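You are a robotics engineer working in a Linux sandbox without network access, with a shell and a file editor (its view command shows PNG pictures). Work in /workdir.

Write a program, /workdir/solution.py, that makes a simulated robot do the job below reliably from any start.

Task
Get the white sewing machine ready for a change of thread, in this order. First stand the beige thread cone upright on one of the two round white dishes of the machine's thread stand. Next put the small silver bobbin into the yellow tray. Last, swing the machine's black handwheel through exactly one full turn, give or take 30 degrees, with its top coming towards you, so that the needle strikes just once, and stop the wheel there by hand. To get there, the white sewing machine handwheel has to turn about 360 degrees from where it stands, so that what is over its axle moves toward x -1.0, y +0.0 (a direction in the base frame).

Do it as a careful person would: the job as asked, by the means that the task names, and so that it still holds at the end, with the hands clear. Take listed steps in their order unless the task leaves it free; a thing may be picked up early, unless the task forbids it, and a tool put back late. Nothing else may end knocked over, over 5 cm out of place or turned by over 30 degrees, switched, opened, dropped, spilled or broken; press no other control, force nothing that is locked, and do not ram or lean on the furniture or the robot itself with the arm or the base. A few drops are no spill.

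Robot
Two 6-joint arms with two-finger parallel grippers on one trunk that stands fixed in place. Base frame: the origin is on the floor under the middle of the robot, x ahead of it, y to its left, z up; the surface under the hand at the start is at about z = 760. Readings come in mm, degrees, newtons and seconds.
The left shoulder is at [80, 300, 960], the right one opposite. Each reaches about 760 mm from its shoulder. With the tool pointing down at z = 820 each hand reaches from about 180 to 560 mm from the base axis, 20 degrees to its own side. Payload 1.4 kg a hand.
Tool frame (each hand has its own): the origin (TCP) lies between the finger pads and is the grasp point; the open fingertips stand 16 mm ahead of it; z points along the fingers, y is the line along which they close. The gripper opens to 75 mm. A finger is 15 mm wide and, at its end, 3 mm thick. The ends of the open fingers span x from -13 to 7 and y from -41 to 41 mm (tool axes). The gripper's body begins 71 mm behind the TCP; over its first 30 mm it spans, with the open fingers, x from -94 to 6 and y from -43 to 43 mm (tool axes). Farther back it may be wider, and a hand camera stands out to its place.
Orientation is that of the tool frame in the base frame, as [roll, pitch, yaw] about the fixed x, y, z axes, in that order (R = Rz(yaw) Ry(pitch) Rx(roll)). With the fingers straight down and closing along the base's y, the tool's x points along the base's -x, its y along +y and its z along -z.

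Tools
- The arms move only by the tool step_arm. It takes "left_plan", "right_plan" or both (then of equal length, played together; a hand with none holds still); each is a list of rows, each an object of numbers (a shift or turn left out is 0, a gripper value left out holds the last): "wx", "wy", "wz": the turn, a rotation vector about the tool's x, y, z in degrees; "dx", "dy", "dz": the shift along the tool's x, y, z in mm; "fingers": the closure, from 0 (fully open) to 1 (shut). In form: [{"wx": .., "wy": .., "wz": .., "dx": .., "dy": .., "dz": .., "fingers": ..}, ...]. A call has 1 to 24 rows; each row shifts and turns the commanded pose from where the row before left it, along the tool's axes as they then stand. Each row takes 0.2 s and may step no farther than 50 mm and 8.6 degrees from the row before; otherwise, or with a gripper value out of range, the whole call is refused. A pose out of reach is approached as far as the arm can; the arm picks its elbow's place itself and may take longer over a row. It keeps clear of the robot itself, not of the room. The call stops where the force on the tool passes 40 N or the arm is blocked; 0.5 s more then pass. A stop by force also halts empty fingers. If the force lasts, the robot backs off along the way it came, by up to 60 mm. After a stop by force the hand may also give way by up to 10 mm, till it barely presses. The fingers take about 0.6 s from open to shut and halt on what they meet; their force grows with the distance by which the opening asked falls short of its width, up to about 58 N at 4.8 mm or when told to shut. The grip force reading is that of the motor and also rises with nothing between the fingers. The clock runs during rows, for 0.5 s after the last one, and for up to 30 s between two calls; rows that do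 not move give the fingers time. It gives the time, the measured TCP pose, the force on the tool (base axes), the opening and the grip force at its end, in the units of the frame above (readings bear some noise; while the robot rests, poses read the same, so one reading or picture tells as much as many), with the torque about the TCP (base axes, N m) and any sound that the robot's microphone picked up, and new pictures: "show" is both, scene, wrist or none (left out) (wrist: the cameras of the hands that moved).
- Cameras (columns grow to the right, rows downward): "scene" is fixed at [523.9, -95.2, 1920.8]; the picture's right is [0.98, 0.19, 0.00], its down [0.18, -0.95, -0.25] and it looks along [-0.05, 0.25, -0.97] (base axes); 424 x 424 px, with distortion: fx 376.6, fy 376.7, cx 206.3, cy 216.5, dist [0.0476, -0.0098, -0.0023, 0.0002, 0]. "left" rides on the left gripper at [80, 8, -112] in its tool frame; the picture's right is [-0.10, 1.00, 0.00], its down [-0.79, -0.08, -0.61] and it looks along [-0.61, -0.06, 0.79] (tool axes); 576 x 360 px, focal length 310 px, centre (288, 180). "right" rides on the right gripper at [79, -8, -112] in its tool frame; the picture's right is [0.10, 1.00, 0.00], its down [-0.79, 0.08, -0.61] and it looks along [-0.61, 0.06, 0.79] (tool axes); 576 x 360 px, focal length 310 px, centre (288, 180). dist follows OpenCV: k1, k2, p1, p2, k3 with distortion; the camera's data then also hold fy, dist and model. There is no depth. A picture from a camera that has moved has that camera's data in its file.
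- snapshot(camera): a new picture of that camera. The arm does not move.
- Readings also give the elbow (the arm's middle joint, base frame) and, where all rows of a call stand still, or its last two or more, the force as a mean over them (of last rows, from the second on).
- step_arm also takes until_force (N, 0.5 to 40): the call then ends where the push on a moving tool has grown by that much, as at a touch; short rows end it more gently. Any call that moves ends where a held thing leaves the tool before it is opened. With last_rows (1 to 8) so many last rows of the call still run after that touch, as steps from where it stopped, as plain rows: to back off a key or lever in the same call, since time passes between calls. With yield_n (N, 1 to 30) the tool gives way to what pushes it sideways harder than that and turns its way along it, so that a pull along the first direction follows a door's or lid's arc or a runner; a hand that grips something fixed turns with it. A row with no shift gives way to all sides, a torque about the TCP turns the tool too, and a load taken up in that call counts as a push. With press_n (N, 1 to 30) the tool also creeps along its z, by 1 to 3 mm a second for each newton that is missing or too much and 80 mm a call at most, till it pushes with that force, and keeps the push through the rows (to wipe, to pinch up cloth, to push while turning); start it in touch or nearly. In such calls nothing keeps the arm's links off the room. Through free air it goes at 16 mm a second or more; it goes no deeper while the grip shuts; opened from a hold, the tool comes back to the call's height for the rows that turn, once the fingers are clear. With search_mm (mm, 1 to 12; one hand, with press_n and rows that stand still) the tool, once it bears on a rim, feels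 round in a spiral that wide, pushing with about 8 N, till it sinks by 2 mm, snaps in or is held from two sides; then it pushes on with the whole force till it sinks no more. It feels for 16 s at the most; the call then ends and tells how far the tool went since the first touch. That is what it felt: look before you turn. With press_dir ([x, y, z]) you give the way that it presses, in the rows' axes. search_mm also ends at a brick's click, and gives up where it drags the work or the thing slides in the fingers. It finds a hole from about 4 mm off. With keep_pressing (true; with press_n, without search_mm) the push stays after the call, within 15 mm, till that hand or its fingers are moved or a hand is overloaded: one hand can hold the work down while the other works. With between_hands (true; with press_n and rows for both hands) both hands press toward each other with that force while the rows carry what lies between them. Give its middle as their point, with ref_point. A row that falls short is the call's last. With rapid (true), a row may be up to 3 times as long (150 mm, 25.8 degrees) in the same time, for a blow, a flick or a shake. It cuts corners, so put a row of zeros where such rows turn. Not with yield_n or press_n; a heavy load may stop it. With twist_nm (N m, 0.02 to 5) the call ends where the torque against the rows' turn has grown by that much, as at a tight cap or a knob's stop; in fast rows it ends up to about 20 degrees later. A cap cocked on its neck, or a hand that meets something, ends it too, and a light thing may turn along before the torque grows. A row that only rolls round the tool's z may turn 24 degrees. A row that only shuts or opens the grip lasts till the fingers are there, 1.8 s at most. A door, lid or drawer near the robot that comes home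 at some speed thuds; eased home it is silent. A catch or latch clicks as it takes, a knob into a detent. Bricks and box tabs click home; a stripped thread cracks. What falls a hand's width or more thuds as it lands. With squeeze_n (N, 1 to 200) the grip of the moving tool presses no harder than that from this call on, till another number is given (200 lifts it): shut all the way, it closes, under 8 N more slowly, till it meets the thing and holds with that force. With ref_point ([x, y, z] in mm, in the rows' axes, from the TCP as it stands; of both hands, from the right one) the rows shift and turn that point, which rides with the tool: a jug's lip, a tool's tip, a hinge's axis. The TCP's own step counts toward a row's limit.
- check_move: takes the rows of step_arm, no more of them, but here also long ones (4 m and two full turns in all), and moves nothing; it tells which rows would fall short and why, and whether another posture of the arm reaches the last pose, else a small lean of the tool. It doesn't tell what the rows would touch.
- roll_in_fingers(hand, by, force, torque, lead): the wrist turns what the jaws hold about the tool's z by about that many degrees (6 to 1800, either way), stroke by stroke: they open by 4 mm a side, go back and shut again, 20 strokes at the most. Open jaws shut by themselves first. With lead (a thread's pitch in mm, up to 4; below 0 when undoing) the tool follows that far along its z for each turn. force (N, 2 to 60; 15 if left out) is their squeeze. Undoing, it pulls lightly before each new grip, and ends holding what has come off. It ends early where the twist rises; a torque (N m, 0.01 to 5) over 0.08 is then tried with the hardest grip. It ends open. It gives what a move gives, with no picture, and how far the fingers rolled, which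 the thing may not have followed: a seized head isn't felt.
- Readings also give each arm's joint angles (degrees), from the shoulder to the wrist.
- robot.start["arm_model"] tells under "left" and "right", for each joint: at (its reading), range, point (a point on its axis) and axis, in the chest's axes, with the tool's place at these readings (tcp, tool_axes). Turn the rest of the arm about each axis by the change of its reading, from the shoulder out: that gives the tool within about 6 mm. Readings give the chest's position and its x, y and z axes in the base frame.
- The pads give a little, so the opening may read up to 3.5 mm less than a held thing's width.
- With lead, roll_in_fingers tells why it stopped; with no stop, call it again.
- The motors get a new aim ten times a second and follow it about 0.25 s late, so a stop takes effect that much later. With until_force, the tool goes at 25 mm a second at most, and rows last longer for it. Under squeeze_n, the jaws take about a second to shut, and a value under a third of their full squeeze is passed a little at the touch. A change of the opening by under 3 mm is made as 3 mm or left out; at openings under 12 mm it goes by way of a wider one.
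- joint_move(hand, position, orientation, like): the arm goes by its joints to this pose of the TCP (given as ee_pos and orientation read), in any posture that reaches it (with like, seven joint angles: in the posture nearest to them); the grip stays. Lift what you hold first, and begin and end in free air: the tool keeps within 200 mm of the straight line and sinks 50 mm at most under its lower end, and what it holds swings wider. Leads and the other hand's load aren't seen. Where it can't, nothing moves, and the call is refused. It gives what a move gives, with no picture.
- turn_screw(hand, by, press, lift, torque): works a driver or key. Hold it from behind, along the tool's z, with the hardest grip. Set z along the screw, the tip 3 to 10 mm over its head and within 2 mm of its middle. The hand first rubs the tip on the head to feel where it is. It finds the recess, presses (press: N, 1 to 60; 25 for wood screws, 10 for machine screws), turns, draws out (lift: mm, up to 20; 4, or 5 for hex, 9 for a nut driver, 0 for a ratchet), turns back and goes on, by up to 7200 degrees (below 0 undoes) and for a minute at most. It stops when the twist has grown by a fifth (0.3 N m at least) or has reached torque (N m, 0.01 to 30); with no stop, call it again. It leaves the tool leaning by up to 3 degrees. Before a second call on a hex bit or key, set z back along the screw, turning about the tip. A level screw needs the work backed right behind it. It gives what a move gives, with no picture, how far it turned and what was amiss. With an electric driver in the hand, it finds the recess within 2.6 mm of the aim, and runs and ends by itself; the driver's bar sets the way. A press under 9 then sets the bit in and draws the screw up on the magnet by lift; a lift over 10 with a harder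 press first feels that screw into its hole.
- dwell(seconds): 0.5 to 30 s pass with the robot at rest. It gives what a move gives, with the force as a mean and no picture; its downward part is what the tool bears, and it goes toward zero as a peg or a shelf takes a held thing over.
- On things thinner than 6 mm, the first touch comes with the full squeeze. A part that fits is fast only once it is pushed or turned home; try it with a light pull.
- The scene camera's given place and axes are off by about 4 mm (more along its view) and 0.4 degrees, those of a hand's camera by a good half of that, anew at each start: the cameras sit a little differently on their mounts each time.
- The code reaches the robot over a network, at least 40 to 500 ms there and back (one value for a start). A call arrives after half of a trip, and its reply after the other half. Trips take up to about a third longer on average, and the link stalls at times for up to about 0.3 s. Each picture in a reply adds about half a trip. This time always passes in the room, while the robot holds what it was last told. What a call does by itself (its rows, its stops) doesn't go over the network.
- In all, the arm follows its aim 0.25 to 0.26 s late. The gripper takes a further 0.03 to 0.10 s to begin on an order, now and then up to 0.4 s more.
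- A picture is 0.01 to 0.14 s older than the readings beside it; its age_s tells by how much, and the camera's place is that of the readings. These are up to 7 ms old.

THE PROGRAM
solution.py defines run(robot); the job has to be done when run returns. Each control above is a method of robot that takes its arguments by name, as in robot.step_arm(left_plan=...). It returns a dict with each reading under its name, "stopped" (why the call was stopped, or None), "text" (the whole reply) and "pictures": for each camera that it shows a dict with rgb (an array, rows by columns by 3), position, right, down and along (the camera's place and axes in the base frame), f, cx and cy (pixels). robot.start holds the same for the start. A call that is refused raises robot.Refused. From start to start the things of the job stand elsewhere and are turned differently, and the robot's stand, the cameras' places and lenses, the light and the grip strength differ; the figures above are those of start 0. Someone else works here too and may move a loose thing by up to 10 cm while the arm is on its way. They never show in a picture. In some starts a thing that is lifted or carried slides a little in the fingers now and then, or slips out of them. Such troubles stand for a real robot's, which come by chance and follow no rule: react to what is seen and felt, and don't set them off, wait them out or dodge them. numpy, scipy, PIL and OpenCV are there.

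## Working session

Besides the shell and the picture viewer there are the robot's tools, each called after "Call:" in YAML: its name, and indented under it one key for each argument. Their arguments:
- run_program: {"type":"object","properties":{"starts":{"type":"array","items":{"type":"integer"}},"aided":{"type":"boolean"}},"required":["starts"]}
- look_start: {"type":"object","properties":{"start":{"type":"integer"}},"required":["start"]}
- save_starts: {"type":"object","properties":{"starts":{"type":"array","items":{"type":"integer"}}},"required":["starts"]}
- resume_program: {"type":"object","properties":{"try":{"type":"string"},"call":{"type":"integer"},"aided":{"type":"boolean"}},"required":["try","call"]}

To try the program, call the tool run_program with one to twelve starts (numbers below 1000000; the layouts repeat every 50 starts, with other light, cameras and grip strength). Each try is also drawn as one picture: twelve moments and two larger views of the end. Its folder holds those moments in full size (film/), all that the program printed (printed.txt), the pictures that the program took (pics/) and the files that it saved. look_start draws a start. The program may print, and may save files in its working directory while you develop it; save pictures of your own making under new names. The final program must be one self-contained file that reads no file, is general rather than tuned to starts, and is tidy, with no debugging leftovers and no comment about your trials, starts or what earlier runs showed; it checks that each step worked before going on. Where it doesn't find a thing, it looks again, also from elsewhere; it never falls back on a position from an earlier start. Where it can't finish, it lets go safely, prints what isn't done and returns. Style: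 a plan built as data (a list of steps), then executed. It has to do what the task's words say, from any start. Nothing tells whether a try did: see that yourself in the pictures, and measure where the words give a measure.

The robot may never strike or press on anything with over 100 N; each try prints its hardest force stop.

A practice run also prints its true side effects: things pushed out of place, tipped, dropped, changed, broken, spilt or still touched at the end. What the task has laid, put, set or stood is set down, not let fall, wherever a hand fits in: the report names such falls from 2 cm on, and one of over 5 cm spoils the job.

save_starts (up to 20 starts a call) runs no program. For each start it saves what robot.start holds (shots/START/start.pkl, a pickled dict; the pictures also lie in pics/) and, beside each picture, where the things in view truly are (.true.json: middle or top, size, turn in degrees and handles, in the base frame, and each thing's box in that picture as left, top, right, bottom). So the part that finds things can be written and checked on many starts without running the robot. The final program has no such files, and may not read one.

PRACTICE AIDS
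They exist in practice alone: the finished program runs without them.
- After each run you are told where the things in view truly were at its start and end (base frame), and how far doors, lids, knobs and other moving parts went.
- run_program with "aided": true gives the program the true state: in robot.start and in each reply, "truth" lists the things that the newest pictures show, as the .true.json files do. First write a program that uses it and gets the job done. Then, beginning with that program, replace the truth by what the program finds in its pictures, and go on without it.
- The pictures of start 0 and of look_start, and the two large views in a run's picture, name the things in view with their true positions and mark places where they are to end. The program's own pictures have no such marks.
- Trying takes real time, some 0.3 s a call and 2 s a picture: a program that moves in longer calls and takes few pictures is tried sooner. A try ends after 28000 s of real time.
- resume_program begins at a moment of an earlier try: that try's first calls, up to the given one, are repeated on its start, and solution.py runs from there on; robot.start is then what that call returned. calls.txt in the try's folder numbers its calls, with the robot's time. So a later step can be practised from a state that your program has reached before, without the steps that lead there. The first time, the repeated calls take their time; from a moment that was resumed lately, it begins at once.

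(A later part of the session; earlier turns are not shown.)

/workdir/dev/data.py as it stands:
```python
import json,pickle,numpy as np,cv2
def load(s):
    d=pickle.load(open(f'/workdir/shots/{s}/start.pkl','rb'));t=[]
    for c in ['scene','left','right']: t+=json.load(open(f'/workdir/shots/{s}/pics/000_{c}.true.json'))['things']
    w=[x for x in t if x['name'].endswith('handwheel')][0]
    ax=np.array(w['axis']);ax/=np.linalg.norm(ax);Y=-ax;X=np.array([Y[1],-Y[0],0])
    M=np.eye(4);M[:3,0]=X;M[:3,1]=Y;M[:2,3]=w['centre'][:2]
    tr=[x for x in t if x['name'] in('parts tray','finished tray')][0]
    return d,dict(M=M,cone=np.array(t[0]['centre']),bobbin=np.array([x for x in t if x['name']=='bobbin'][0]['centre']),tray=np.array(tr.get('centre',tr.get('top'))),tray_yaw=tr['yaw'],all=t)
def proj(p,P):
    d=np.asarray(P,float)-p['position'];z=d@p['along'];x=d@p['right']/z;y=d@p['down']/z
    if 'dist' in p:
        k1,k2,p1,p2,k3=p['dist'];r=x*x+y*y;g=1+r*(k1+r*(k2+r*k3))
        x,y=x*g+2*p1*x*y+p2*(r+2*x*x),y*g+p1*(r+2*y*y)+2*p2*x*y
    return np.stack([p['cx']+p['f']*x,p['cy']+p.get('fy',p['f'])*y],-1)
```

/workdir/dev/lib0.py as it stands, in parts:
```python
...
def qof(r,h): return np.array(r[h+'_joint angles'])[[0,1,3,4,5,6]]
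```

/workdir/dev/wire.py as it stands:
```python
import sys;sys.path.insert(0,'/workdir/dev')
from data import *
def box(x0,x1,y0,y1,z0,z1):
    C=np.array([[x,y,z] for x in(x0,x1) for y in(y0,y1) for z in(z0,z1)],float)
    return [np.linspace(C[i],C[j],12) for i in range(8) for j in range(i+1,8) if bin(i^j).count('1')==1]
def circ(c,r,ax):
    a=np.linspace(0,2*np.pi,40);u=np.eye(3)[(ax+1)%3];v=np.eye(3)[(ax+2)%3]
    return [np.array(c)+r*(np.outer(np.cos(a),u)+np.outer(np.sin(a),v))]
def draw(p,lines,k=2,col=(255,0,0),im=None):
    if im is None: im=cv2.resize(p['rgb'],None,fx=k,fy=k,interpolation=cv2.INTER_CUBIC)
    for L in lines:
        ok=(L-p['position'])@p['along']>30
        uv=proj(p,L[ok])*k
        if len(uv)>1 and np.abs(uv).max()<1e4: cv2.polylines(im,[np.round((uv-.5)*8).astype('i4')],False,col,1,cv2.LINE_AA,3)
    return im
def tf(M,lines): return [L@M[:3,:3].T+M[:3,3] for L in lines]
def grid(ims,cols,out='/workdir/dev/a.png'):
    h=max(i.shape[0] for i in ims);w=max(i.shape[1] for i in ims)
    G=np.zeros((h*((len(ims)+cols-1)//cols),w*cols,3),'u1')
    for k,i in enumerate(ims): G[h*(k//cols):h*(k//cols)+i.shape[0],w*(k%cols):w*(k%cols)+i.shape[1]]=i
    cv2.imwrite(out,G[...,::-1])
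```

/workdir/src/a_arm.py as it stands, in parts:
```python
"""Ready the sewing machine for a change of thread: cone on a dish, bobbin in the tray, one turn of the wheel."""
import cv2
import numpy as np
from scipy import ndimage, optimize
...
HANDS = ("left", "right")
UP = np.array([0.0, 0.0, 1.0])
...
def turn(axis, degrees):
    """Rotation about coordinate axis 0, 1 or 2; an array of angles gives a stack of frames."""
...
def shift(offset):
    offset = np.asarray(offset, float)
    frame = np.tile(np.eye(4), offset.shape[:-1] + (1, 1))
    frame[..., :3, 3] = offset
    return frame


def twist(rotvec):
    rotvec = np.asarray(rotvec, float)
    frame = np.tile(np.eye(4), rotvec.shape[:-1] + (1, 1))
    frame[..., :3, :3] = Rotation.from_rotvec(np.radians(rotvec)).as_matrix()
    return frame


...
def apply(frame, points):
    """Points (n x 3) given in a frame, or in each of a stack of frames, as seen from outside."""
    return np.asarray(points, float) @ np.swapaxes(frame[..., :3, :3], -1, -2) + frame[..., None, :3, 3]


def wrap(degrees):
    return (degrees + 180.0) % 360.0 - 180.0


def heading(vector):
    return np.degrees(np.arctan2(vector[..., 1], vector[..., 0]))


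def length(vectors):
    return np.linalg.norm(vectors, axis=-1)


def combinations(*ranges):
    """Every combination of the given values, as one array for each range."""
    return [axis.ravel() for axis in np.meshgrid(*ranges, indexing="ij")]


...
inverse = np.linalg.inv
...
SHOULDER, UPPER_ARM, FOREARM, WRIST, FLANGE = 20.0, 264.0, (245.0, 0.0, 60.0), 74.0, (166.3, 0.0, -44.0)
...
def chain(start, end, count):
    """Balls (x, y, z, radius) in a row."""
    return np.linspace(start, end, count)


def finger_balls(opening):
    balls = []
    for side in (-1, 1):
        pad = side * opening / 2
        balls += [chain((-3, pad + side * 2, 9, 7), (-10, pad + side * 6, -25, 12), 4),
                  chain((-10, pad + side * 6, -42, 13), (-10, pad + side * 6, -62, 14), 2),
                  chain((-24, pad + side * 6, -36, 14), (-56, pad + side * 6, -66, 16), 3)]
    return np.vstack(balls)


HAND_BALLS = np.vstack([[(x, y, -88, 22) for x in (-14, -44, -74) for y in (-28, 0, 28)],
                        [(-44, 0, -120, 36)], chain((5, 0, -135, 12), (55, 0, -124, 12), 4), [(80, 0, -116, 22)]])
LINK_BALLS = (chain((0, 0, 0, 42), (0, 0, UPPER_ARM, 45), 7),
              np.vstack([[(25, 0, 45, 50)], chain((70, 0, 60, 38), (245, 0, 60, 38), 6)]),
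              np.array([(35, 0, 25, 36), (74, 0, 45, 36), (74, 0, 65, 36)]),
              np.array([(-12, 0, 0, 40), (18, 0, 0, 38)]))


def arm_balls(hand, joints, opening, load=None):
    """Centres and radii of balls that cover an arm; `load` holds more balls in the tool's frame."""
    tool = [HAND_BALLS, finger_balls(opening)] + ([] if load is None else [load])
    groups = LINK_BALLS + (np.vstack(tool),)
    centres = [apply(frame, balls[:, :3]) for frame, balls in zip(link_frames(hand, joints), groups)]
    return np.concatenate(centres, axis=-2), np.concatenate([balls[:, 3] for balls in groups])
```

View /workdir/dev/a.png

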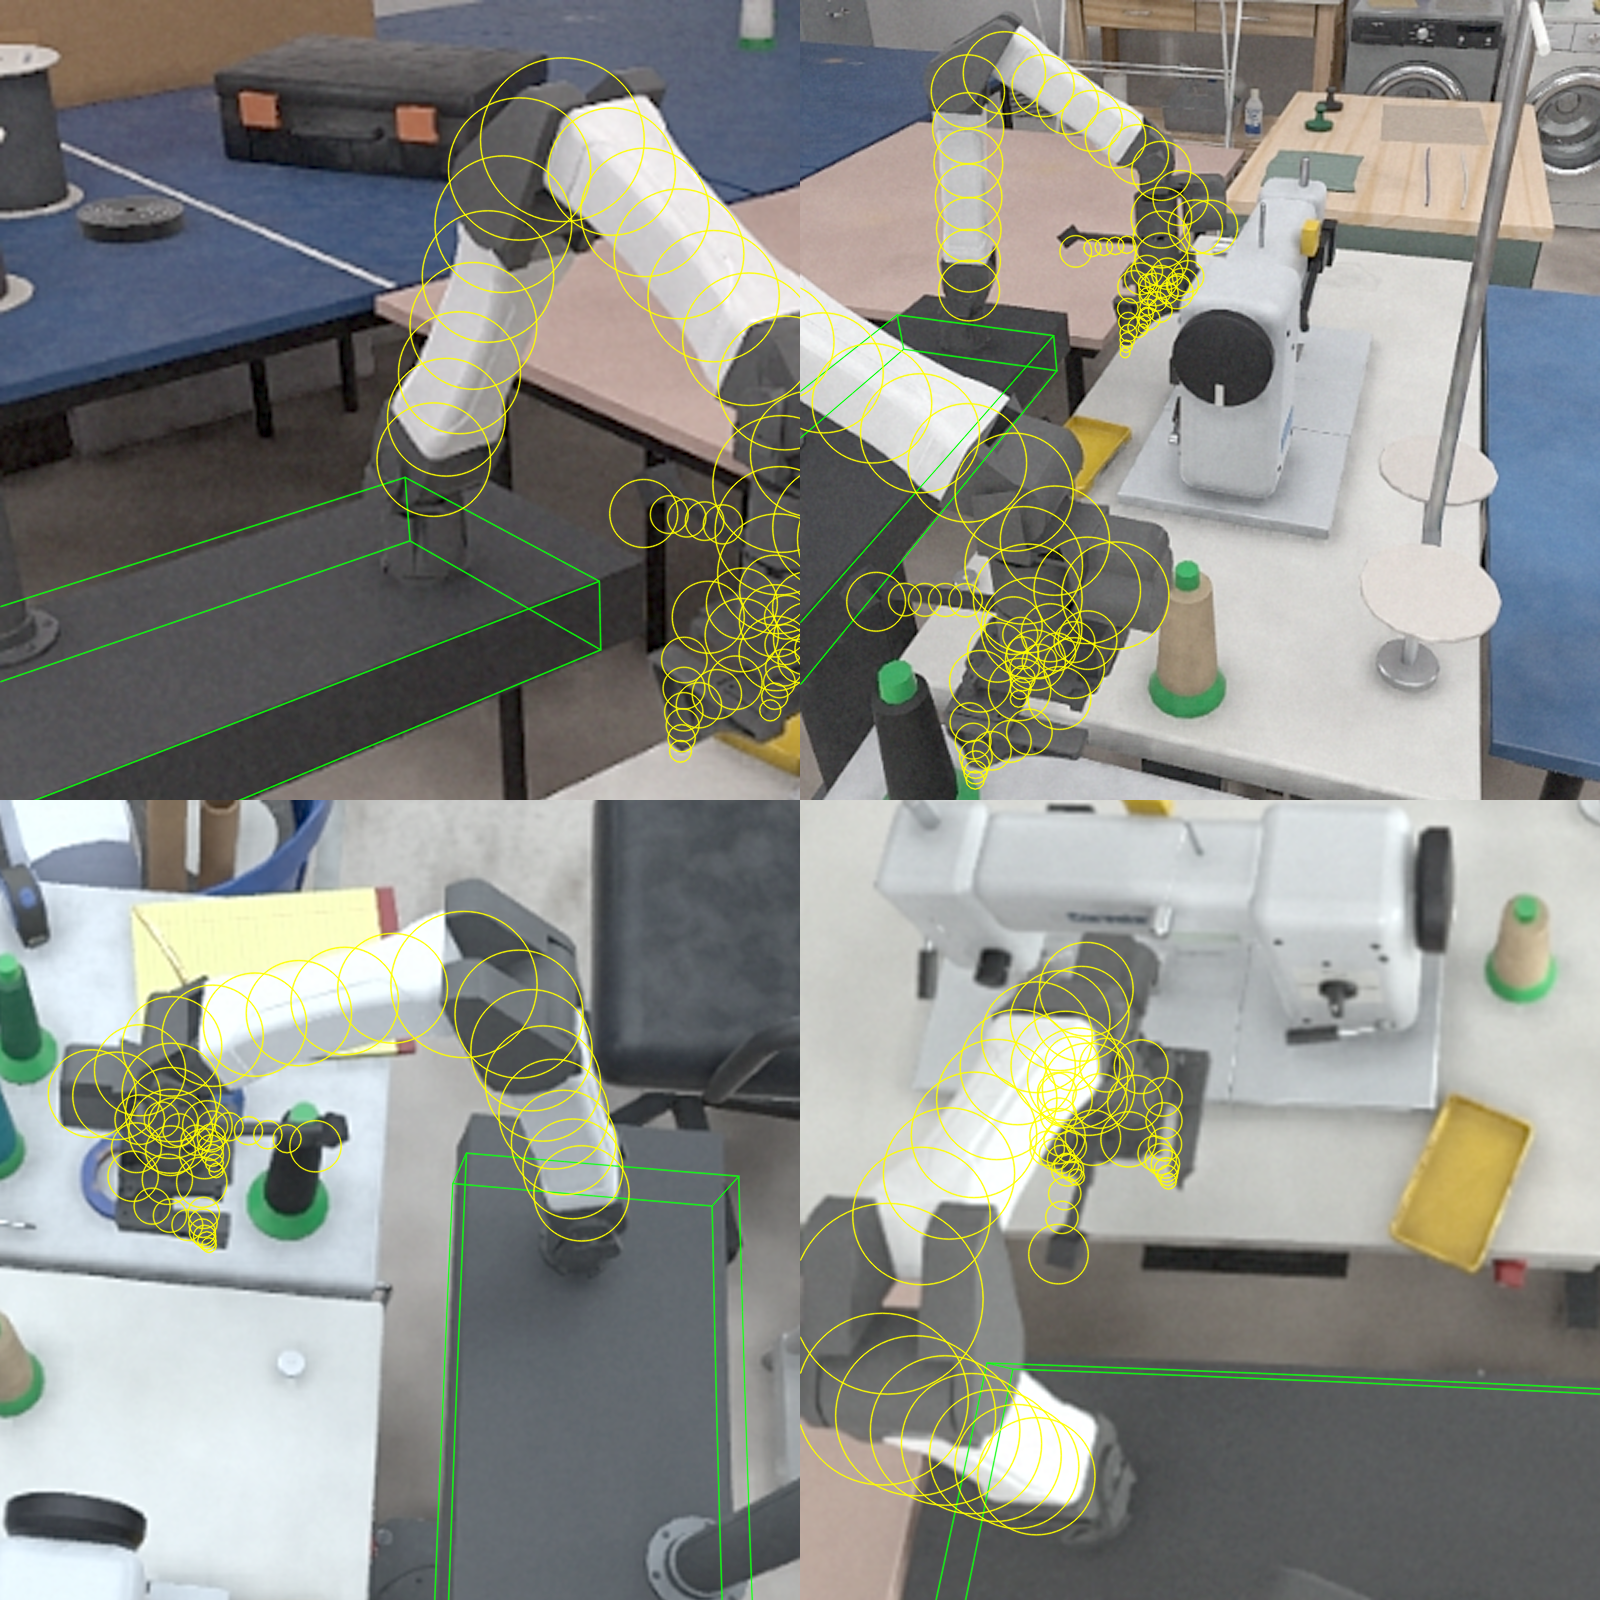

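```bash
cd /workdir; python3 - <<'E'
s=open('src/a_arm.py').read()
a=s.index('def finger_balls');b=s.index('def arm_balls')
s=s[:a]+'''def finger_balls(opening):
    balls = []
    for side in (-1, 1):
        pad = side * opening / 2
        balls += [chain((-3, pad + side * 2, 9, 7), (-8, pad + side * 7, -22, 12), 4),
                  chain((-8, pad + side * 11, -40, 15), (-8, pad + side * 16, -60, 18), 2),
                  chain((-24, pad + side * 8, -36, 14), (-56, pad + side * 12, -64, 18), 3)]
    return np.vstack(balls)


HAND_BALLS = np.vstack([[(x, y, -88, 22) for x in (-14, -44, -74) for y in (-28, 0, 28)],
                        [(-44, 0, -120, 36)], chain((5, 0, -135, 12), (55, 0, -128, 12), 4), [(83, 0, -121, 22)]])
LINK_BALLS = (np.vstack([chain((0, 0, 0, 44), (0, 0, 200, 44), 6), [(0, 0, UPPER_ARM, 62)]]),
              np.vstack([[(35, 0, 45, 62)], chain((80, 0, 60, 40), (245, 0, 60, 40), 6)]),
              np.array([(35, 0, 25, 38), (74, 0, 45, 38), (74, 0, 65, 38)]),
              np.array([(-12, 0, 0, 40), (18, 0, 0, 38)]))


'''+s[b:]
open('src/a_arm.py','w').write(s)
E
cat > src/b_shapes.py <<'E'


# ---------------------------------------------------------------- sizes of the things
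# The machine's frame lies on the floor under the wheel: x leads away from the operator, y along the axle.

TABLE_TOP = 780.0
TABLE = (-262.0, 298.0, -311.0, 889.0)
BED, BED_TOP = (-130.0, 130.0, -5.0, 515.0), 798.0
WHEEL_FACE, WHEEL_RADIUS = np.array([0.0, -13.0, 1005.0]), 55.0
POLE = (230.0, -171.0)
DISHES, DISH_RADIUS = np.array([(230.0, -86.0, 966.0), (230.0, -256.0, 966.0)]), 55.0
MACHINE_BOXES = np.array([(*BED, TABLE_TOP, BED_TOP),
                          (-62, 62, 20, 160, 798, 1075),       # pillar
                          (-95, -60, 40, 155, 838, 958),       # stitch dial and reverse lever
                          (-55, 80, 160, 400, 945, 1065),      # arm
                          (-85, -50, 200, 260, 990, 1035),     # thread tension
                          (-10, 10, 190, 220, 1060, 1125),     # spool pin
                          (-70, 80, 390, 500, 798, 1070),      # head
                          (-10, 20, 440, 470, 1060, 1125)])    # presser screw
WHEEL_BOXES = np.array([(-55, 55, -13, 20, 975, 1035), (-44, 44, -13, 20, 961, 1049), (-30, 30, -13, 20, 950, 1060)])
STAND_POSTS = np.array([(*POLE, 10, TABLE_TOP, 1450), (*POLE, 32, TABLE_TOP, 792), (*POLE, 34, 945, 962)])
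DISH_POSTS = np.array([(x, y, DISH_RADIUS, z - 14, z) for x, y, z in DISHES])
CLUTTER = (-270.0, 700.0, -1100.0, -345.0, 0.0, 950.0)  # kept out of: the crowded bench past the table's end
TRUNK_BOXES = np.array([(-100, 160, -450, 450, 800, 860), (-100, -20, -40, 40, 860, 1900)])

# The cone from its foot up, as (height, radius) of the rims of its green foot, its thread and its green tip.
CONE_FOOT = ((0.0, 37.0), (4.0, 37.0), (16.0, 27.0))
CONE_THREAD = ((16.0, 27.0), (128.0, 19.5))
CONE_TIP = ((128.0, 11.0), (147.0, 10.5))
CONE_BALLS = np.vstack([[(26 * np.cos(a), 26 * np.sin(a), 10, 12) for a in np.radians(np.arange(0, 360, 45))],
                        chain((0, 0, 30, 28), (0, 0, 114, 22), 6), [(0, 0, 137, 14)]])
BOBBIN_RADIUS, BOBBIN_HEIGHT = 13.0, 11.0
TRAY_SIZE, TRAY_FLOOR = (150.0, 90.0, 18.0), 3.0


def ring(centre, radius, count, axis=2):
    angles = np.linspace(0, 2 * np.pi, count, endpoint=False)
    across = np.eye(3)[[(axis + 1) % 3, (axis + 2) % 3]]
    return np.asarray(centre, float) + radius * np.column_stack([np.cos(angles), np.sin(angles)]) @ across


def rims(profile, count=20):
    return np.vstack([ring((0, 0, height), radius, count) for height, radius in profile])


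def corners(box):
    return np.column_stack(combinations(box[0:2], box[2:4], box[4:6])).astype(float)


def post_rims(post):
    x, y, radius, bottom, top = post
    return rims(((bottom, radius), (top, radius))) + (x, y, 0)


def placed(pose, balls):
    return np.column_stack([apply(pose, balls[:, :3]), balls[:, 3]])
E
cat > src/c_vision.py <<'E'


# ---------------------------------------------------------------- pictures

class View:
    """A picture with its camera. Pixel coordinates are array indices, column first."""

    def __init__(self, picture):
        self.rgb = np.asarray(picture["rgb"], np.float32)
        self.height, self.width = self.rgb.shape[:2]
        self.pose = shift(picture["position"])
        axes = np.column_stack([picture["right"], picture["down"], picture["along"]])
        self.pose[:3, :3] = Rotation.from_matrix(axes).as_matrix()
        self.focal = np.array([picture["f"], picture.get("fy", picture["f"])])
        self.centre = np.array([picture["cx"], picture["cy"]]) - 0.5
        self.lens = np.array(picture.get("dist", np.zeros(5)), float)
        self.covered = np.zeros((self.height, self.width), bool)

    @property
    def eye(self):
        return self.pose[:3, 3]

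    def project(self, points, pose=None):
        pose = self.pose if pose is None else pose
        local = (points - pose[:3, 3]) @ pose[:3, :3]
        x, y = np.moveaxis(local[..., :2] / np.maximum(local[..., 2:], 1.0), -1, 0)
        k1, k2, p1, p2, k3 = self.lens
        r = np.minimum(x * x + y * y, 1.0)
        gain = 1 + r * (k1 + r * (k2 + r * k3))
        x, y = np.clip(x, -9, 9), np.clip(y, -9, 9)
        bent = x * gain + 2 * p1 * x * y + p2 * (r + 2 * x * x), y * gain + p1 * (r + 2 * y * y) + 2 * p2 * x * y
        return np.stack(bent, axis=-1) * self.focal + self.centre

    def rays(self, pixels):
        flat = ((np.asarray(pixels, float) - self.centre) / self.focal).reshape(-1, 1, 2)
        straight = cv2.undistortPoints(flat, np.eye(3), self.lens).reshape(-1, 2)
        rays = np.column_stack([straight, np.ones(len(straight))]) @ self.pose[:3, :3].T
        return rays / length(rays)[:, None]

    def on_level(self, pixels, level):
        """Where the rays through the pixels meet a horizontal plane."""
        rays = self.rays(pixels)
        return self.eye + rays * ((level - self.eye[2]) / np.minimum(rays[:, 2:], -1e-3))

    def scale(self, points):
        """Pixels per millimetre."""
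        return self.focal[0] / np.maximum((points - self.eye) @ self.pose[:3, 2], 1.0)

    def shows(self, pixels):
        return sample((~self.covered).astype(np.float32), pixels) > 0.99

    def shape_mask(self, shapes, grow=0):
        """The pixels covered by convex shapes, each given by its corner points."""
        mask = np.zeros((self.height, self.width), np.uint8)
        for points in shapes:
            cv2.fillConvexPoly(mask, cv2.convexHull(np.round(self.project(points) * 8).astype(np.int32)), 1, shift=3)
        return cv2.dilate(mask, np.ones((2 * grow + 1,) * 2, np.uint8)) > 0

    def ball_mask(self, centres, radii):
        mask = np.zeros((self.height, self.width), np.uint8)
        for pixel, size in zip(self.project(centres), radii * self.scale(centres)):
            if size < self.width:
                cv2.circle(mask, tuple(int(v) for v in np.round(pixel)), int(np.ceil(size)), 1, -1)
        return mask > 0


def sample(image, pixels):
    """Values between pixels; zero outside of the picture."""
    where = np.moveaxis(pixels, -1, 0)[::-1]
    if image.ndim == 2:
        return ndimage.map_coordinates(image, where, order=1)
    return np.stack([ndimage.map_coordinates(image[..., c], where, order=1) for c in range(image.shape[2])], axis=-1)


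def blur(image, sigma):
    return cv2.GaussianBlur(np.asarray(image, np.float32), (0, 0), sigma)


def ramp(values, low, high):
    return np.clip((values - low) / (high - low), 0.0, 1.0).astype(np.float32)


def peaks(scores, count, apart):
    """Flat indices of the highest local maxima."""
    found = np.flatnonzero(scores == ndimage.maximum_filter(scores, apart))
    return found[np.argsort(-scores.ravel()[found])[:count]]


def normals_of(start, end):
    along = end - start
    return along[..., ::-1] * (1, -1) / np.maximum(length(along)[..., None], 1e-9)


def nearest_edges(image, pixels, normals, reach, sign=0):
    """Offset along each normal to the clearest edge within reach, and its steepness.

    With a sign, only edges count where the single channel rises (+1) or falls (-1) along the normal.
    """
    steps = np.arange(-reach - 1.0, reach + 1.01, 0.5)
    profiles = sample(image, pixels[:, None] + steps[:, None] * normals[:, None])
    slopes = profiles[:, 2:] - profiles[:, :-2]
    slopes = length(slopes) if image.ndim == 3 else np.maximum(sign * slopes, 0) if sign else np.abs(slopes)
    steps = steps[1:-1]
    best = 1 + np.argmax((slopes * np.exp(-0.5 * (steps / reach) ** 2))[:, 1:-1], axis=1)
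    before, at, after = (slopes[np.arange(len(best)), best + k] for k in (-1, 0, 1))
    return steps[best] + np.clip(0.25 * (after - before) / np.maximum(2 * at - before - after, 1e-6), -0.5, 0.5), at


def fit_outline(outline, find_edges, spread, reaches):
    """Parameters, near zero within their spread, that lay an outline on the picture's edges.

    outline(parameters) gives pixels and normals; find_edges(pixels, normals, reach) gives offsets and weights.
    Also tells which share of the outline then lies on an edge.
    """
    spread = np.asarray(spread, float)
    scaled = np.zeros(len(spread))
    for reach in reaches:
        pixels, normals = outline(scaled * spread)
        offsets, weights = find_edges(pixels, normals, reach)
        slopes = np.column_stack([np.sum((outline((scaled + 0.01 * step) * spread)[0] - pixels) * normals, axis=1)
                                  for step in np.eye(len(spread))]) / 0.01
        change = np.zeros(len(spread))
        for tolerance in np.geomspace(reach, max(0.7, reach / 6), 6):
            trust = weights / (1 + ((offsets - slopes @ change) / tolerance) ** 2) ** 2
            change = np.linalg.solve(slopes.T @ (trust[:, None] * slopes) + np.eye(len(spread)),
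                                     slopes.T @ (trust * offsets) - scaled)
        scaled += change
    on_edge = (weights > 0.3) & (np.abs(offsets - slopes @ change) < 1.2)
    return scaled * spread, on_edge.sum() / max((weights > 0).sum(), 1)


# ---------------------------------------------------------------- finding the machine

def machine_lines():
    """Short strokes along the edges of the table, the bed and the dishes: their starts, ends and heights' rank."""
    strokes = []
    for (x0, x1, y0, y1), level in ((TABLE, TABLE_TOP), (BED, BED_TOP)):
        path = np.array([(x0, y1, level), (x0, y0, level), (x1, y0, level), (x1, y1, level)])
        for start, end in zip(path[:-1], path[1:]):
            points = np.linspace(start, end, int(length(end - start) / 20))[1:-1]
            strokes.append((points, points + (end - start) / length(end - start)))
    for dish in DISHES:
        points = ring(dish, DISH_RADIUS - 0.5, 36)
        strokes.append((points, points + np.cross(UP, points - dish) / DISH_RADIUS))
    return np.vstack([s[0] for s in strokes]), np.vstack([s[1] for s in strokes])


def machine_shapes(machine):
    shapes = [corners(box) for box in np.vstack([MACHINE_BOXES[1:], WHEEL_BOXES])]
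    shapes += [post_rims(post) for post in np.vstack([STAND_POSTS, DISH_POSTS])]
    return [apply(machine, points) for points in shapes]


def edge_support(view, tones, starts, ends, width):
    """How clearly, from 0 to 1, the picture has an edge along each stroke and not across it."""
    pixels = view.project(starts)
    normals = normals_of(pixels, view.project(ends))
    across, along = (length(sample(tones, pixels + width * step) - sample(tones, pixels - width * step))
                     for step in (normals, normals[..., ::-1] * (1, -1)))
    support = np.maximum(across - along, 0)
    return np.where(view.shows(pixels), support / (support + along + 0.06), 0.15)


def find_machine(view):
    """The machine's frame and the scene camera's corrected pose, or None."""
    tones = np.log(blur(view.rgb, 1.0) + 15.0)
    xs, ys = np.arange(0.0, 1000.0, 5.0), np.arange(-1000.0, 1000.0, 5.0)
    spots = np.column_stack(combinations(xs, ys, DISHES[0, 2:]))
    flat = sample(tones, view.project(spots)).reshape(len(xs), len(ys), 3)
    slope_x, slope_y = np.gradient(flat, axis=(0, 1))
    roundness = np.zeros(flat.shape[:2])
    for x, y, _ in ring((0, 0, 0), 1.0, 32):
        across, along = length(slope_x * x + slope_y * y), length(slope_x * y - slope_y * x)
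        support = np.maximum(across - along, 0) / (across + 0.03)
        roundness += ndimage.shift(support, (-x * DISH_RADIUS / 5, -y * DISH_RADIUS / 5), order=1)
    found, dish, yaws = combinations(peaks(roundness, 12, 9), (0, 1), np.arange(-180.0, 180.0, 1.0))
    frames = shift(spots[found]) @ turn(2, yaws) @ shift(-DISHES[dish])
    frames = frames[inverse(frames)[:, 0, 3] < TABLE[0]]  # the robot stands on the operator's side
    starts, ends = machine_lines()
    scores = edge_support(view, tones, apply(frames, starts), apply(frames, ends), 1.5).mean(axis=1)
    machine = frames[np.argmax(scores)]

    lowest = starts[:, 2] <= BED_TOP
    hidden = sample(view.shape_mask(machine_shapes(machine), 2).astype(np.float32), view.project(apply(machine, starts)))
    starts, ends = (points[~lowest | (hidden == 0)] for points in (starts, ends))
    tones = np.log(blur(view.rgb, 0.6) + 15.0)

    def moved(p):
        return machine @ shift([p[0], p[1], 0]) @ turn(2, p[2]), view.pose @ shift(p[3:6]) @ twist(p[6:9])

    def outline(p):
        frame, camera = moved(p)
        pixels = view.project(apply(frame, starts), camera)
        return pixels, normals_of(pixels, view.project(apply(frame, ends), camera))

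    def find_edges(pixels, normals, reach):
        offsets, steepness = nearest_edges(tones, pixels, normals, reach)
        return offsets, (view.shows(pixels + 3 * normals) & view.shows(pixels - 3 * normals)) * ramp(steepness, 0, 0.08)

    best, share = fit_outline(outline, find_edges, (40, 40, 4, 3, 3, 6, 0.3, 0.3, 0.3), (6, 5, 4, 3, 2, 2))
    return moved(best) + (share, np.sort(scores)[-1]) if share > 0.0 else None
E
cat > dev/build.py <<'E'
import glob
def text(): return ''.join(open(f).read() for f in sorted(glob.glob('/workdir/src/?_*.py')))
if __name__=='__main__': open('/workdir/dev/S.py','w').write(text())
E
cat > dev/t_machine.py <<'E'
import sys,time;sys.path[:0]=['/workdir/dev']
from wire import *
from S import *
import lib0
np.set_printoptions(precision=1,suppress=True,linewidth=170)
E=[]
for s in range(50):
    d,t=load(s);v=View(d['pictures']['scene'])
    for h in HANDS: v.covered|=v.ball_mask(*arm_balls(h,lib0.qof(d,h),75))
    t0=time.time();M,cam,share,sc=find_machine(v);e=inverse(t['M'])@M
    E.append([*e[:2,3],heading(e[:,0]),share,sc])
    if np.hypot(*e[:2,3])>12 or share<.7: print(s,e[:2,3],round(heading(e[:,0]),2),round(share,2),round(sc,2),round(time.time()-t0,1))
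np.set_printoptions(precision=2);E=np.array(E);print(np.median(E,0),E.std(0),E.min(0))
E
python3 dev/build.py; time python3 dev/t_machine.py
```

```text
10 [-14.8  -7.4] -0.2 0.97 0.56 0.5
11 [-12.2  -6.9] -0.1 0.93 0.51 0.5
14 [-11.7   3.9] -0.11 0.94 0.54 0.5
17 [-19.7   4.7] -0.15 0.91 0.54 0.5
49 [-9.7 16.6] -0.24 0.88 0.46 0.5
[-3.75 -1.77 -0.06  0.94  0.55] [4.84 4.47 0.23 0.03 0.05] [-19.67  -8.98  -0.73   0.87   0.42]
real	0m23.776s
user	0m22.959s
sys	0m0.826s
```

```bash
cd /workdir; cat > dev/t_cache.py <<'E'
import sys,time;sys.path[:0]=['/workdir/dev']
from wire import *
from S import *
import lib0
C={}
for s in range(50):
    d,t=load(s);v=View(d['pictures']['scene'])
    for h in HANDS: v.covered|=v.ball_mask(*arm_balls(h,lib0.qof(d,h),75))
    M,cam=find_machine(v)[:2];C[s]=(M,cam,v.covered)
pickle.dump(C,open('/workdir/dev/cache.pkl','wb'))
E
python3 dev/t_cache.py; python3 - <<'E'
import sys;sys.path[:0]=['/workdir/dev']
from wire import *
from S import *
np.set_printoptions(precision=2,suppress=True,linewidth=170)
C=pickle.load(open('dev/cache.pkl','rb'));ims=[];F=[]
for s in range(50):
    d,t=load(s);v=View(d['pictures']['scene']);M,v.pose,v.covered=C[s];T=M@inverse(t['M'])
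    g=apply(M,np.column_stack(combinations(np.arange(-240,280,20.),np.arange(-290,-20,20.),[780.])));px=v.project(g)
    white=np.median(sample(v.rgb,px[v.shows(px)]),0)
    c=apply(T,[t['cone']])[0];row=[]
    for P in [c+[0,0,0],c+[0,0,68],apply(T,[t['tray']])[0]]:
        l=np.log((sample(v.rgb,v.project(P[None]))[0]+8)/(white+8));row+=[l[0]-l[1],l[1]-l[2],l[1]]
    F.append(row+list(white))
    b=v.project(apply(T,[t['bobbin']]))[0];im=cv2.getRectSubPix(v.rgb,(32,32),tuple(b.tolist()))
    ims.append(cv2.resize(np.clip(im/white*200,0,255).astype('u1'),None,fx=4,fy=4,interpolation=cv2.INTER_CUBIC))
print(np.percentile(F,[4,15,50,85,96],axis=0));grid(ims,10)
E
```

```text
[[ -0.41   0.01  -0.77  -1.18   0.44  -0.33   0.17   0.78  -0.38 169.72 158.79 146.19]
 [ -0.07   0.2   -0.64  -0.9    0.46  -0.22   0.19   0.84  -0.3  183.51 179.21 174.93]
 [  0.12   0.22  -0.45  -0.79   0.49  -0.17   0.2    0.9   -0.23 199.59 196.61 190.41]
 [  0.14   0.3   -0.31  -0.72   0.55  -0.13   0.21   1.05  -0.18 217.21 210.67 205.66]
 [  0.16   0.45  -0.19  -0.67   0.65  -0.12   0.22   1.15  -0.14 229.07 225.65 223.28]]
```

View /workdir/dev/a.png

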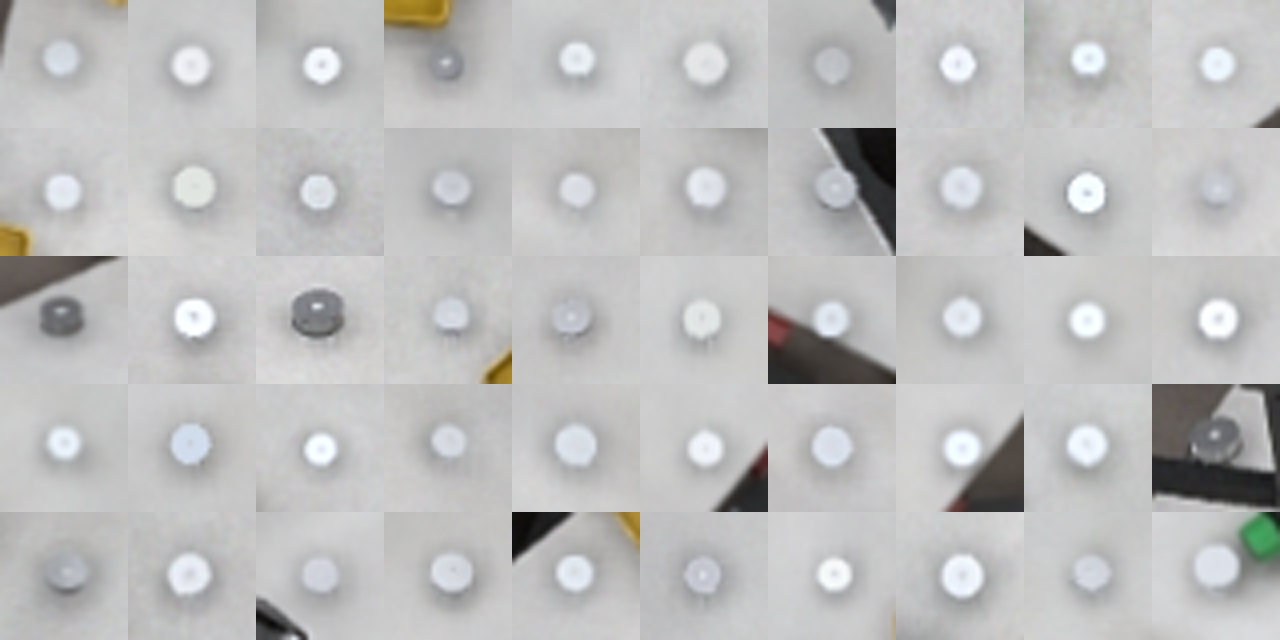

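```bash
cd /workdir; python3 - <<'E'
s=open('src/c_vision.py').read()
s=s.replace('''        self.covered = np.zeros((self.height, self.width), bool)

''','''        self.covered = np.zeros((self.height, self.width), bool)

    @cached_property
    def colours(self):
        """The picture without its colour cast, with the room's whites near 1."""
        pixels = blur(self.rgb, 0.6).reshape(-1, 3) + 8.0
        light = pixels.min(axis=1)
        whites = pixels[(light > np.percentile(light, 75)) & (light < np.percentile(light, 97) + 1)]
        return (pixels / np.median(whites, axis=0)).reshape(self.rgb.shape).astype(np.float32)

    @cached_property
    def channels(self):
        red, green, blue = np.moveaxis(self.colours, -1, 0)
        warm, sunny = np.log(red / green), np.log(green / blue)
        return {"colour": self.colours,
                "light": self.colours.mean(axis=-1),
                "greenness": green - (red + blue) / 2,
                "yellowness": (red + green) / 2 - blue,
                "green": ramp(-warm, 0.1, 0.4) * ramp(sunny, 0.05, 0.25) * ramp(green, 0.15, 0.3),
                "yellow": ramp(sunny, 0.45, 0.7) * ramp(warm, 0.0, 0.1) * ramp(red, 0.25, 0.4),
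                "beige": (ramp(warm, 0.03, 0.09) * ramp(-warm, -0.36, -0.26) * ramp(sunny, 0.07, 0.15)
                          * ramp(-sunny, -0.6, -0.42) * ramp(green, 0.18, 0.3))}

''')
s=s.replace('''    return moved(best) + (share, np.sort(scores)[-1]) if share > 0.0 else None
''','''    return moved(best) if share > 0.65 else None
''')
s=s.replace(": their starts, ends and heights' rank.",": their starts and their ends.")
open('src/c_vision.py','w').write(s)
s=open('src/a_arm.py').read()
s=s.replace('import cv2\n','from functools import cached_property\n\nimport cv2\n')
open('src/a_arm.py','w').write(s)
E
cat > src/d_find.py <<'E'


# ---------------------------------------------------------------- finding the loose things and the wheel
# A part is a convex shape, the channel in which its outline shows, and whether that rises or falls outward.

CONE_PARTS = ((rims(CONE_FOOT), "greenness", -1), (rims(CONE_THREAD), "colour", 0), (rims(CONE_TIP), "greenness", -1))
BOBBIN_PARTS = ((rims(((0.0, BOBBIN_RADIUS), (BOBBIN_HEIGHT, BOBBIN_RADIUS))), "light", 0),)
TRAY_PARTS = ((np.vstack([ring((x * (TRAY_SIZE[0] / 2 - inset - 8), y * (TRAY_SIZE[1] / 2 - inset - 8), z), 8, 8)
                          for x in (-1, 1) for y in (-1, 1) for inset, z in ((3, 0), (0, TRAY_SIZE[2]))]),
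               "yellowness", -1),)
WHEEL_PARTS = ((np.vstack([ring((0, y, 0), r, 32, axis=1) for y, r in WHEEL_PROFILE]), "light", 1),)


def silhouette(view, parts, pose):
    """Strokes round each part as the view sees it, in the thing's own frame, without those behind other parts."""
    hulls = [view.project(apply(pose, points)).astype(np.float32) for points, _, _ in parts]
    starts, ends, owners = [], [], []
    for owner, ((points, _, _), pixels) in enumerate(zip(parts, hulls)):
        order = cv2.convexHull(pixels, returnPoints=False).ravel()
        loop = np.append(order, order[0])
        run = np.concatenate([[0], np.cumsum(length(np.diff(pixels[loop], axis=0)))])
        marks = np.linspace(0, run[-1], int(np.clip(run[-1] / 3, 16, 90)), endpoint=False)
        here, ahead = (np.column_stack([np.interp(marks + lead, run, points[loop, k]) for k in range(3)])
                       for lead in (0.0, 0.2))
        others = [apply(pose, p) for k, (p, _, _) in enumerate(parts) if k != owner]
        free = sample(view.shape_mask(others).astype(np.float32), view.project(apply(pose, here))) < 0.99
        starts.append(here[free])
        ends.append(ahead[free])
        owners.append(np.full(free.sum(), owner))
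    return np.vstack(starts), np.vstack(ends), np.concatenate(owners)


def fit_thing(view, parts, pose, spread, reaches):
    """Lay a thing's outline on the picture. The spread is that of its shifts and turns along the base's axes."""
    def moved(p):
        return shift(pose[:3, 3] + p[:3]) @ twist(p[3:]) @ shift(-pose[:3, 3]) @ pose

    strokes = {}

    def outline(p, renew=False):
        if renew:
            strokes["starts"], strokes["ends"], strokes["owners"] = silhouette(view, parts, moved(p))
        pixels = view.project(apply(moved(p), strokes["starts"]))
        return pixels, normals_of(pixels, view.project(apply(moved(p), strokes["ends"])))

    def find_edges(pixels, normals, reach):
        offsets, steepness = np.zeros((2, len(pixels)))
        for owner, (_, channel, sign) in enumerate(parts):
            mine = strokes["owners"] == owner
            offsets[mine], steepness[mine] = nearest_edges(view.channels[channel], pixels[mine], normals[mine], reach, sign)
        clear = view.shows(pixels + (reach + 1) * normals) & view.shows(pixels - (reach + 1) * normals)
        return offsets, clear * np.maximum(ramp(steepness, 0.005, 0.035), 1e-3)

    best, share = fit_outline(outline, find_edges, spread, reaches)
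    return moved(best), share


def lying(azimuth):
    """Pose of a cone on its side whose tip points along the azimuth, from the point under its middle."""
    slope = np.degrees(np.arctan2(CONE_FOOT[1][1] - CONE_THREAD[1][1], CONE_THREAD[1][0] - CONE_FOOT[1][0]))
    return turn(2, azimuth) @ shift([-70.0, 0.0, CONE_FOOT[1][1]]) @ turn(1, 90.0 + slope)


def cone_likeness(view, poses):
    """How well, from 0 to 1, the colours of the picture fit the cone at each pose."""
    feet, axes = poses[:, :3, 3], poses[:, :3, 2]
    sideways = np.cross(axes, feet + 70 * axes - view.eye)
    sideways /= np.maximum(length(sideways)[:, None], 1e-6)

    def mean(channel, spots, unseen):
        heights, offsets = np.array(spots, float).T
        pixels = view.project(feet[:, None] + heights[:, None] * axes[:, None] + offsets[:, None] * sideways[:, None])
        return np.where(view.shows(pixels), sample(view.channels[channel], pixels), unseen).mean(axis=1)

    thread = mean("beige", [(h, s * (21 - h / 18)) for h in (30, 50, 70, 90, 115) for s in (-1, 1)], 0.4)
    beside = mean("beige", [(h, s * (37 - h / 16)) for h in (40, 70, 100, 125) for s in (-1, 1)], 0.3)
    tip = mean("green", [(142, -5), (142, 5), (146, 0)], 0.4)
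    foot = mean("green", [(5, -32), (5, 32)], 0.4)
    return (np.sqrt(thread * (tip + foot) / 2) + thread - 0.5 * beside) / 2


def find_cone(view, machine):
    """The cone's pose on the table, the bed or a dish, upright or lying; None if it does not show."""
    spots = np.column_stack(combinations(np.arange(TABLE[0], TABLE[1], 6.0), np.arange(TABLE[2], 500, 6.0), [TABLE_TOP]))
    on_bed = (spots[:, 0] > BED[0]) & (spots[:, 0] < BED[1]) & (spots[:, 1] > BED[2])
    spots[on_bed, 2] = BED_TOP
    nearby = np.column_stack(combinations(np.arange(-48, 49, 6.0), np.arange(-48, 49, 6.0), [0.0]))
    spots = apply(machine, np.vstack([spots, DISHES[0] + nearby, DISHES[1] + nearby]))
    beige = cv2.dilate(blur(view.channels["beige"] * ~view.covered, 1.0), np.ones((13, 13)))
    upright = shift(spots[sample(beige, view.project(spots + 70 * UP)) > 0.4])
    fallen = shift(spots[sample(beige, view.project(spots + 28 * UP)) > 0.4])[::2]
    poses = np.concatenate([upright, (fallen[:, None] @ lying(np.arange(0.0, 360.0, 12.0))).reshape(-1, 4, 4)])
    if not len(poses):
        return None
    scores = cone_likeness(view, poses) + 0.03 * poses[:, 2, 2]
    pose = poses[np.argmax(scores)]
    if scores.max() < 0.5:
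        return None
    return fit_thing(view, CONE_PARTS, pose, (6, 6, 0.5, 0.1, 0.1, 0.1 if pose[2, 2] > 0.9 else 6), (3, 2, 2))[0]


def find_tray(view, machine):
    """The tray's pose on the table, its x along its long side; None if it does not show."""
    spots = np.column_stack(combinations(np.arange(TABLE[0], TABLE[1], 7.0), np.arange(TABLE[2], 500, 7.0), [TABLE_TOP]))
    spots = apply(machine, spots)
    hidden = view.covered | view.shape_mask(machine_shapes(machine))
    yellow = view.channels["yellow"] * ~hidden
    reach = int(60 * np.median(view.scale(spots))) * 2 + 1
    spots = spots[sample(cv2.dilate(blur(yellow, 2.0), np.ones((reach, reach))), view.project(spots)) > 0.6]
    if not len(spots):
        return None
    poses = (shift(spots)[:, None] @ turn(2, np.arange(0.0, 180.0, 7.5))).reshape(-1, 4, 4)
    inside = np.column_stack(combinations(np.linspace(-66, 66, 6), np.linspace(-36, 36, 4), [12.0]))
    outside = np.array([(x, y, 12.0) for x in (-60, -20, 20, 60) for y in (-56, 56)]
                       + [(x, y, 12.0) for x in (-86, 86) for y in (-30, 0, 30)])
    evidence = np.where(hidden, 0.5, yellow).astype(np.float32)
    scores = (sample(evidence, view.project(apply(poses, inside))).mean(axis=1)
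              - 0.5 * sample(yellow, view.project(apply(poses, outside))).mean(axis=1))
    if scores.max() < 0.6:
        return None
    return fit_thing(view, TRAY_PARTS, poses[np.argmax(scores)], (8, 8, 0.5, 0.1, 0.1, 8), (4, 3, 2))[0]


def bobbin_likeness(view, spots):
    """How clearly, from 0 to 1, a colourless disc of the bobbin's size shows on each spot."""
    rim = ring((0, 0, BOBBIN_HEIGHT), BOBBIN_RADIUS, 20)
    width = np.clip(1.5 * np.median(view.scale(spots)), 1.0, 3.0)
    tones = np.log(blur(view.colours, 0.6 * width))
    starts = spots[:, None] + rim
    support = edge_support(view, tones, starts, starts + np.cross(UP, rim) / BOBBIN_RADIUS, width, faint=0.03)
    opposite = np.minimum(support, np.roll(support, 10, axis=1))
    middle = sample(tones, view.project(spots[:, None] + rim * (0.5, 0.5, 1))).mean(axis=1)
    return (support.mean(axis=1) + opposite.mean(axis=1)) / 2 * ramp(-np.ptp(middle, axis=1), -0.5, -0.25)


def find_bobbins(view, spots, count=3):
    """The likeliest places of the bobbin among the spots, as (likeness, place), best first."""
    spots = spots[view.shows(view.project(spots + BOBBIN_HEIGHT * UP))]
    found = []
    scores = bobbin_likeness(view, spots) if len(spots) else np.zeros(0)
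    while len(found) < count and scores.size and scores.max() > 0.1:
        close = spots[np.argmax(scores)] + np.column_stack(combinations(*[np.arange(-3, 3.1, 0.5)] * 2, [0.0]))
        fine = bobbin_likeness(view, close)
        found.append((fine.max(), close[np.argmax(fine)]))
        scores[length(spots - found[-1][1]) < 25] = 0
    return sorted(found, key=lambda item: -item[0])
E
python3 - <<'E'
s=open('/workdir/src/c_vision.py').read()
s=s.replace("def edge_support(view, tones, starts, ends, width):","def edge_support(view, tones, starts, ends, width, faint=0.06):").replace("(support + along + 0.06)","(support + along + faint)")
s=s.replace("        pixels, normals = outline(scaled * spread)\n","        pixels, normals = outline(scaled * spread, renew=True)\n")
s=s.replace("    def outline(p):\n        frame, camera","    def outline(p, renew=False):\n        frame, camera")
open('/workdir/src/c_vision.py','w').write(s)
s=open('/workdir/src/b_shapes.py').read()
s=s.replace("POLE = (230","WHEEL_PROFILE = ((0.0, 52.0), (3.0, 55.0), (18.0, 55.0), (27.0, 50.0))  # (depth behind the face, radius)\nPOLE = (230")
open('/workdir/src/b_shapes.py','w').write(s)
E
cat > dev/t_things.py <<'E'
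import sys,time;sys.path[:0]=['/workdir/dev']
from wire import *
from S import *
np.set_printoptions(precision=1,suppress=True,linewidth=170)
C=pickle.load(open('/workdir/dev/cache.pkl','rb'));E=[]
for s in range(50):
    d,t=load(s);v=View(d['pictures']['scene']);M,v.pose,v.covered=C[s];T=t['M']@inverse(M)
    t0=time.time();c=find_cone(v,M);t1=time.time();tr=find_tray(v,M);t2=time.time()
    v.covered=v.covered|v.shape_mask(machine_shapes(M))
    spots=apply(M,np.column_stack(combinations(np.arange(TABLE[0]+8,TABLE[1]-8,3.),np.arange(TABLE[2]+8,400,3.),[780.])))
    b=find_bobbins(v,spots)
    R=t['M'][:3,:3]
    f=lambda p,q:((apply(T,[p])[0]-q)@R)[:2]
    ec=f(c[:3,3],t['cone']) if c is not None else [np.nan]*2;et=f(tr[:3,3],t['tray']) if tr is not None else [np.nan]*2;eb=f(b[0][1],t['bobbin'])
    ey=wrap(2*(heading(tr[:,0])-t['tray_yaw']))/2 if tr is not None else np.nan
    E.append([*ec,*et,ey,*eb,b[0][0],b[1][0]])
    if not np.abs(E[-1][:7]).max()<4 or b[0][0]<b[1][0]+.15 or c[2,2]<.9: print(s,np.array(E[-1][:7]),[round(x[0],2) for x in b],c is not None and round(c[2,2],1),np.array([t1-t0,t2-t1,time.time()-t2]))
np.set_printoptions(precision=2);print(np.nanpercentile(E,[5,50,95],axis=0))
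E
python3 dev/build.py; time python3 dev/t_things.py
```

```text
3 [-1.   0.2 -1.1 -0.4  0.8  3.  -6.5] [np.float32(0.53), np.float32(0.37), np.float32(0.35)] 1.0 [0.1 0.1 0.4]
8 [ 2.9 -1.8  1.1 -4.3  0.4  2.5 -1.3] [np.float32(0.84), np.float32(0.37), np.float32(0.33)] 1.0 [0.1 0.1 0.5]
19 [-1.3 -1.6 -1.3 -0.6  0.1 -1.  -2. ] [np.float32(0.35), np.float32(0.31), np.float32(0.3)] 1.0 [0.1 0.1 0.4]
20 [  nan   nan  -2.7  -2.8  -1.  208.  396. ] [np.float32(0.64), np.float32(0.48), np.float32(0.43)] False [0.1 0.1 0.4]
22 [-3.3  1.4 -9.1  0.6  4.7  8.  -7. ] [np.float32(0.58), np.float32(0.49), np.float32(0.42)] 1.0 [0.1 0.1 0.3]
24 [-1.3  0.3 -2.4  0.2  0.1 -4.   4.5] [np.float32(0.44), np.float32(0.36), np.float32(0.32)] 1.0 [0.1 0.1 0.4]
31 [ 0.6  5.5  0.   1.6  0.4 -1.2  2.1] [np.float32(0.81), np.float32(0.3), np.float32(0.3)] 1.0 [0.1 0.1 0.5]
39 [ -0.9   2.5  -6.9   6.1  -4.6 359.5 172. ] [np.float32(0.49), np.float32(0.4), np.float32(0.39)] 1.0 [0.1 0.1 0.3]
40 [ -0.4  -1.8  -0.7   0.4  -0.5 -10.5  -4. ] [np.float32(0.4), np.float32(0.32), np.float32(0.31)] 1.0 [0.1 0.1 0.4]
[[-1.52 -1.98 -3.03 -2.77 -0.86 -3.28 -3.33  0.46  0.29]
 [-0.66 -0.5  -1.34 -0.35 -0.15 -0.99 -0.    0.83  0.33]
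 [ 2.49  1.87  2.02  1.8   0.86  6.2   3.6   0.87  0.43]]
real	0m31.196s
user	0m28.995s
sys	0m2.207s
```

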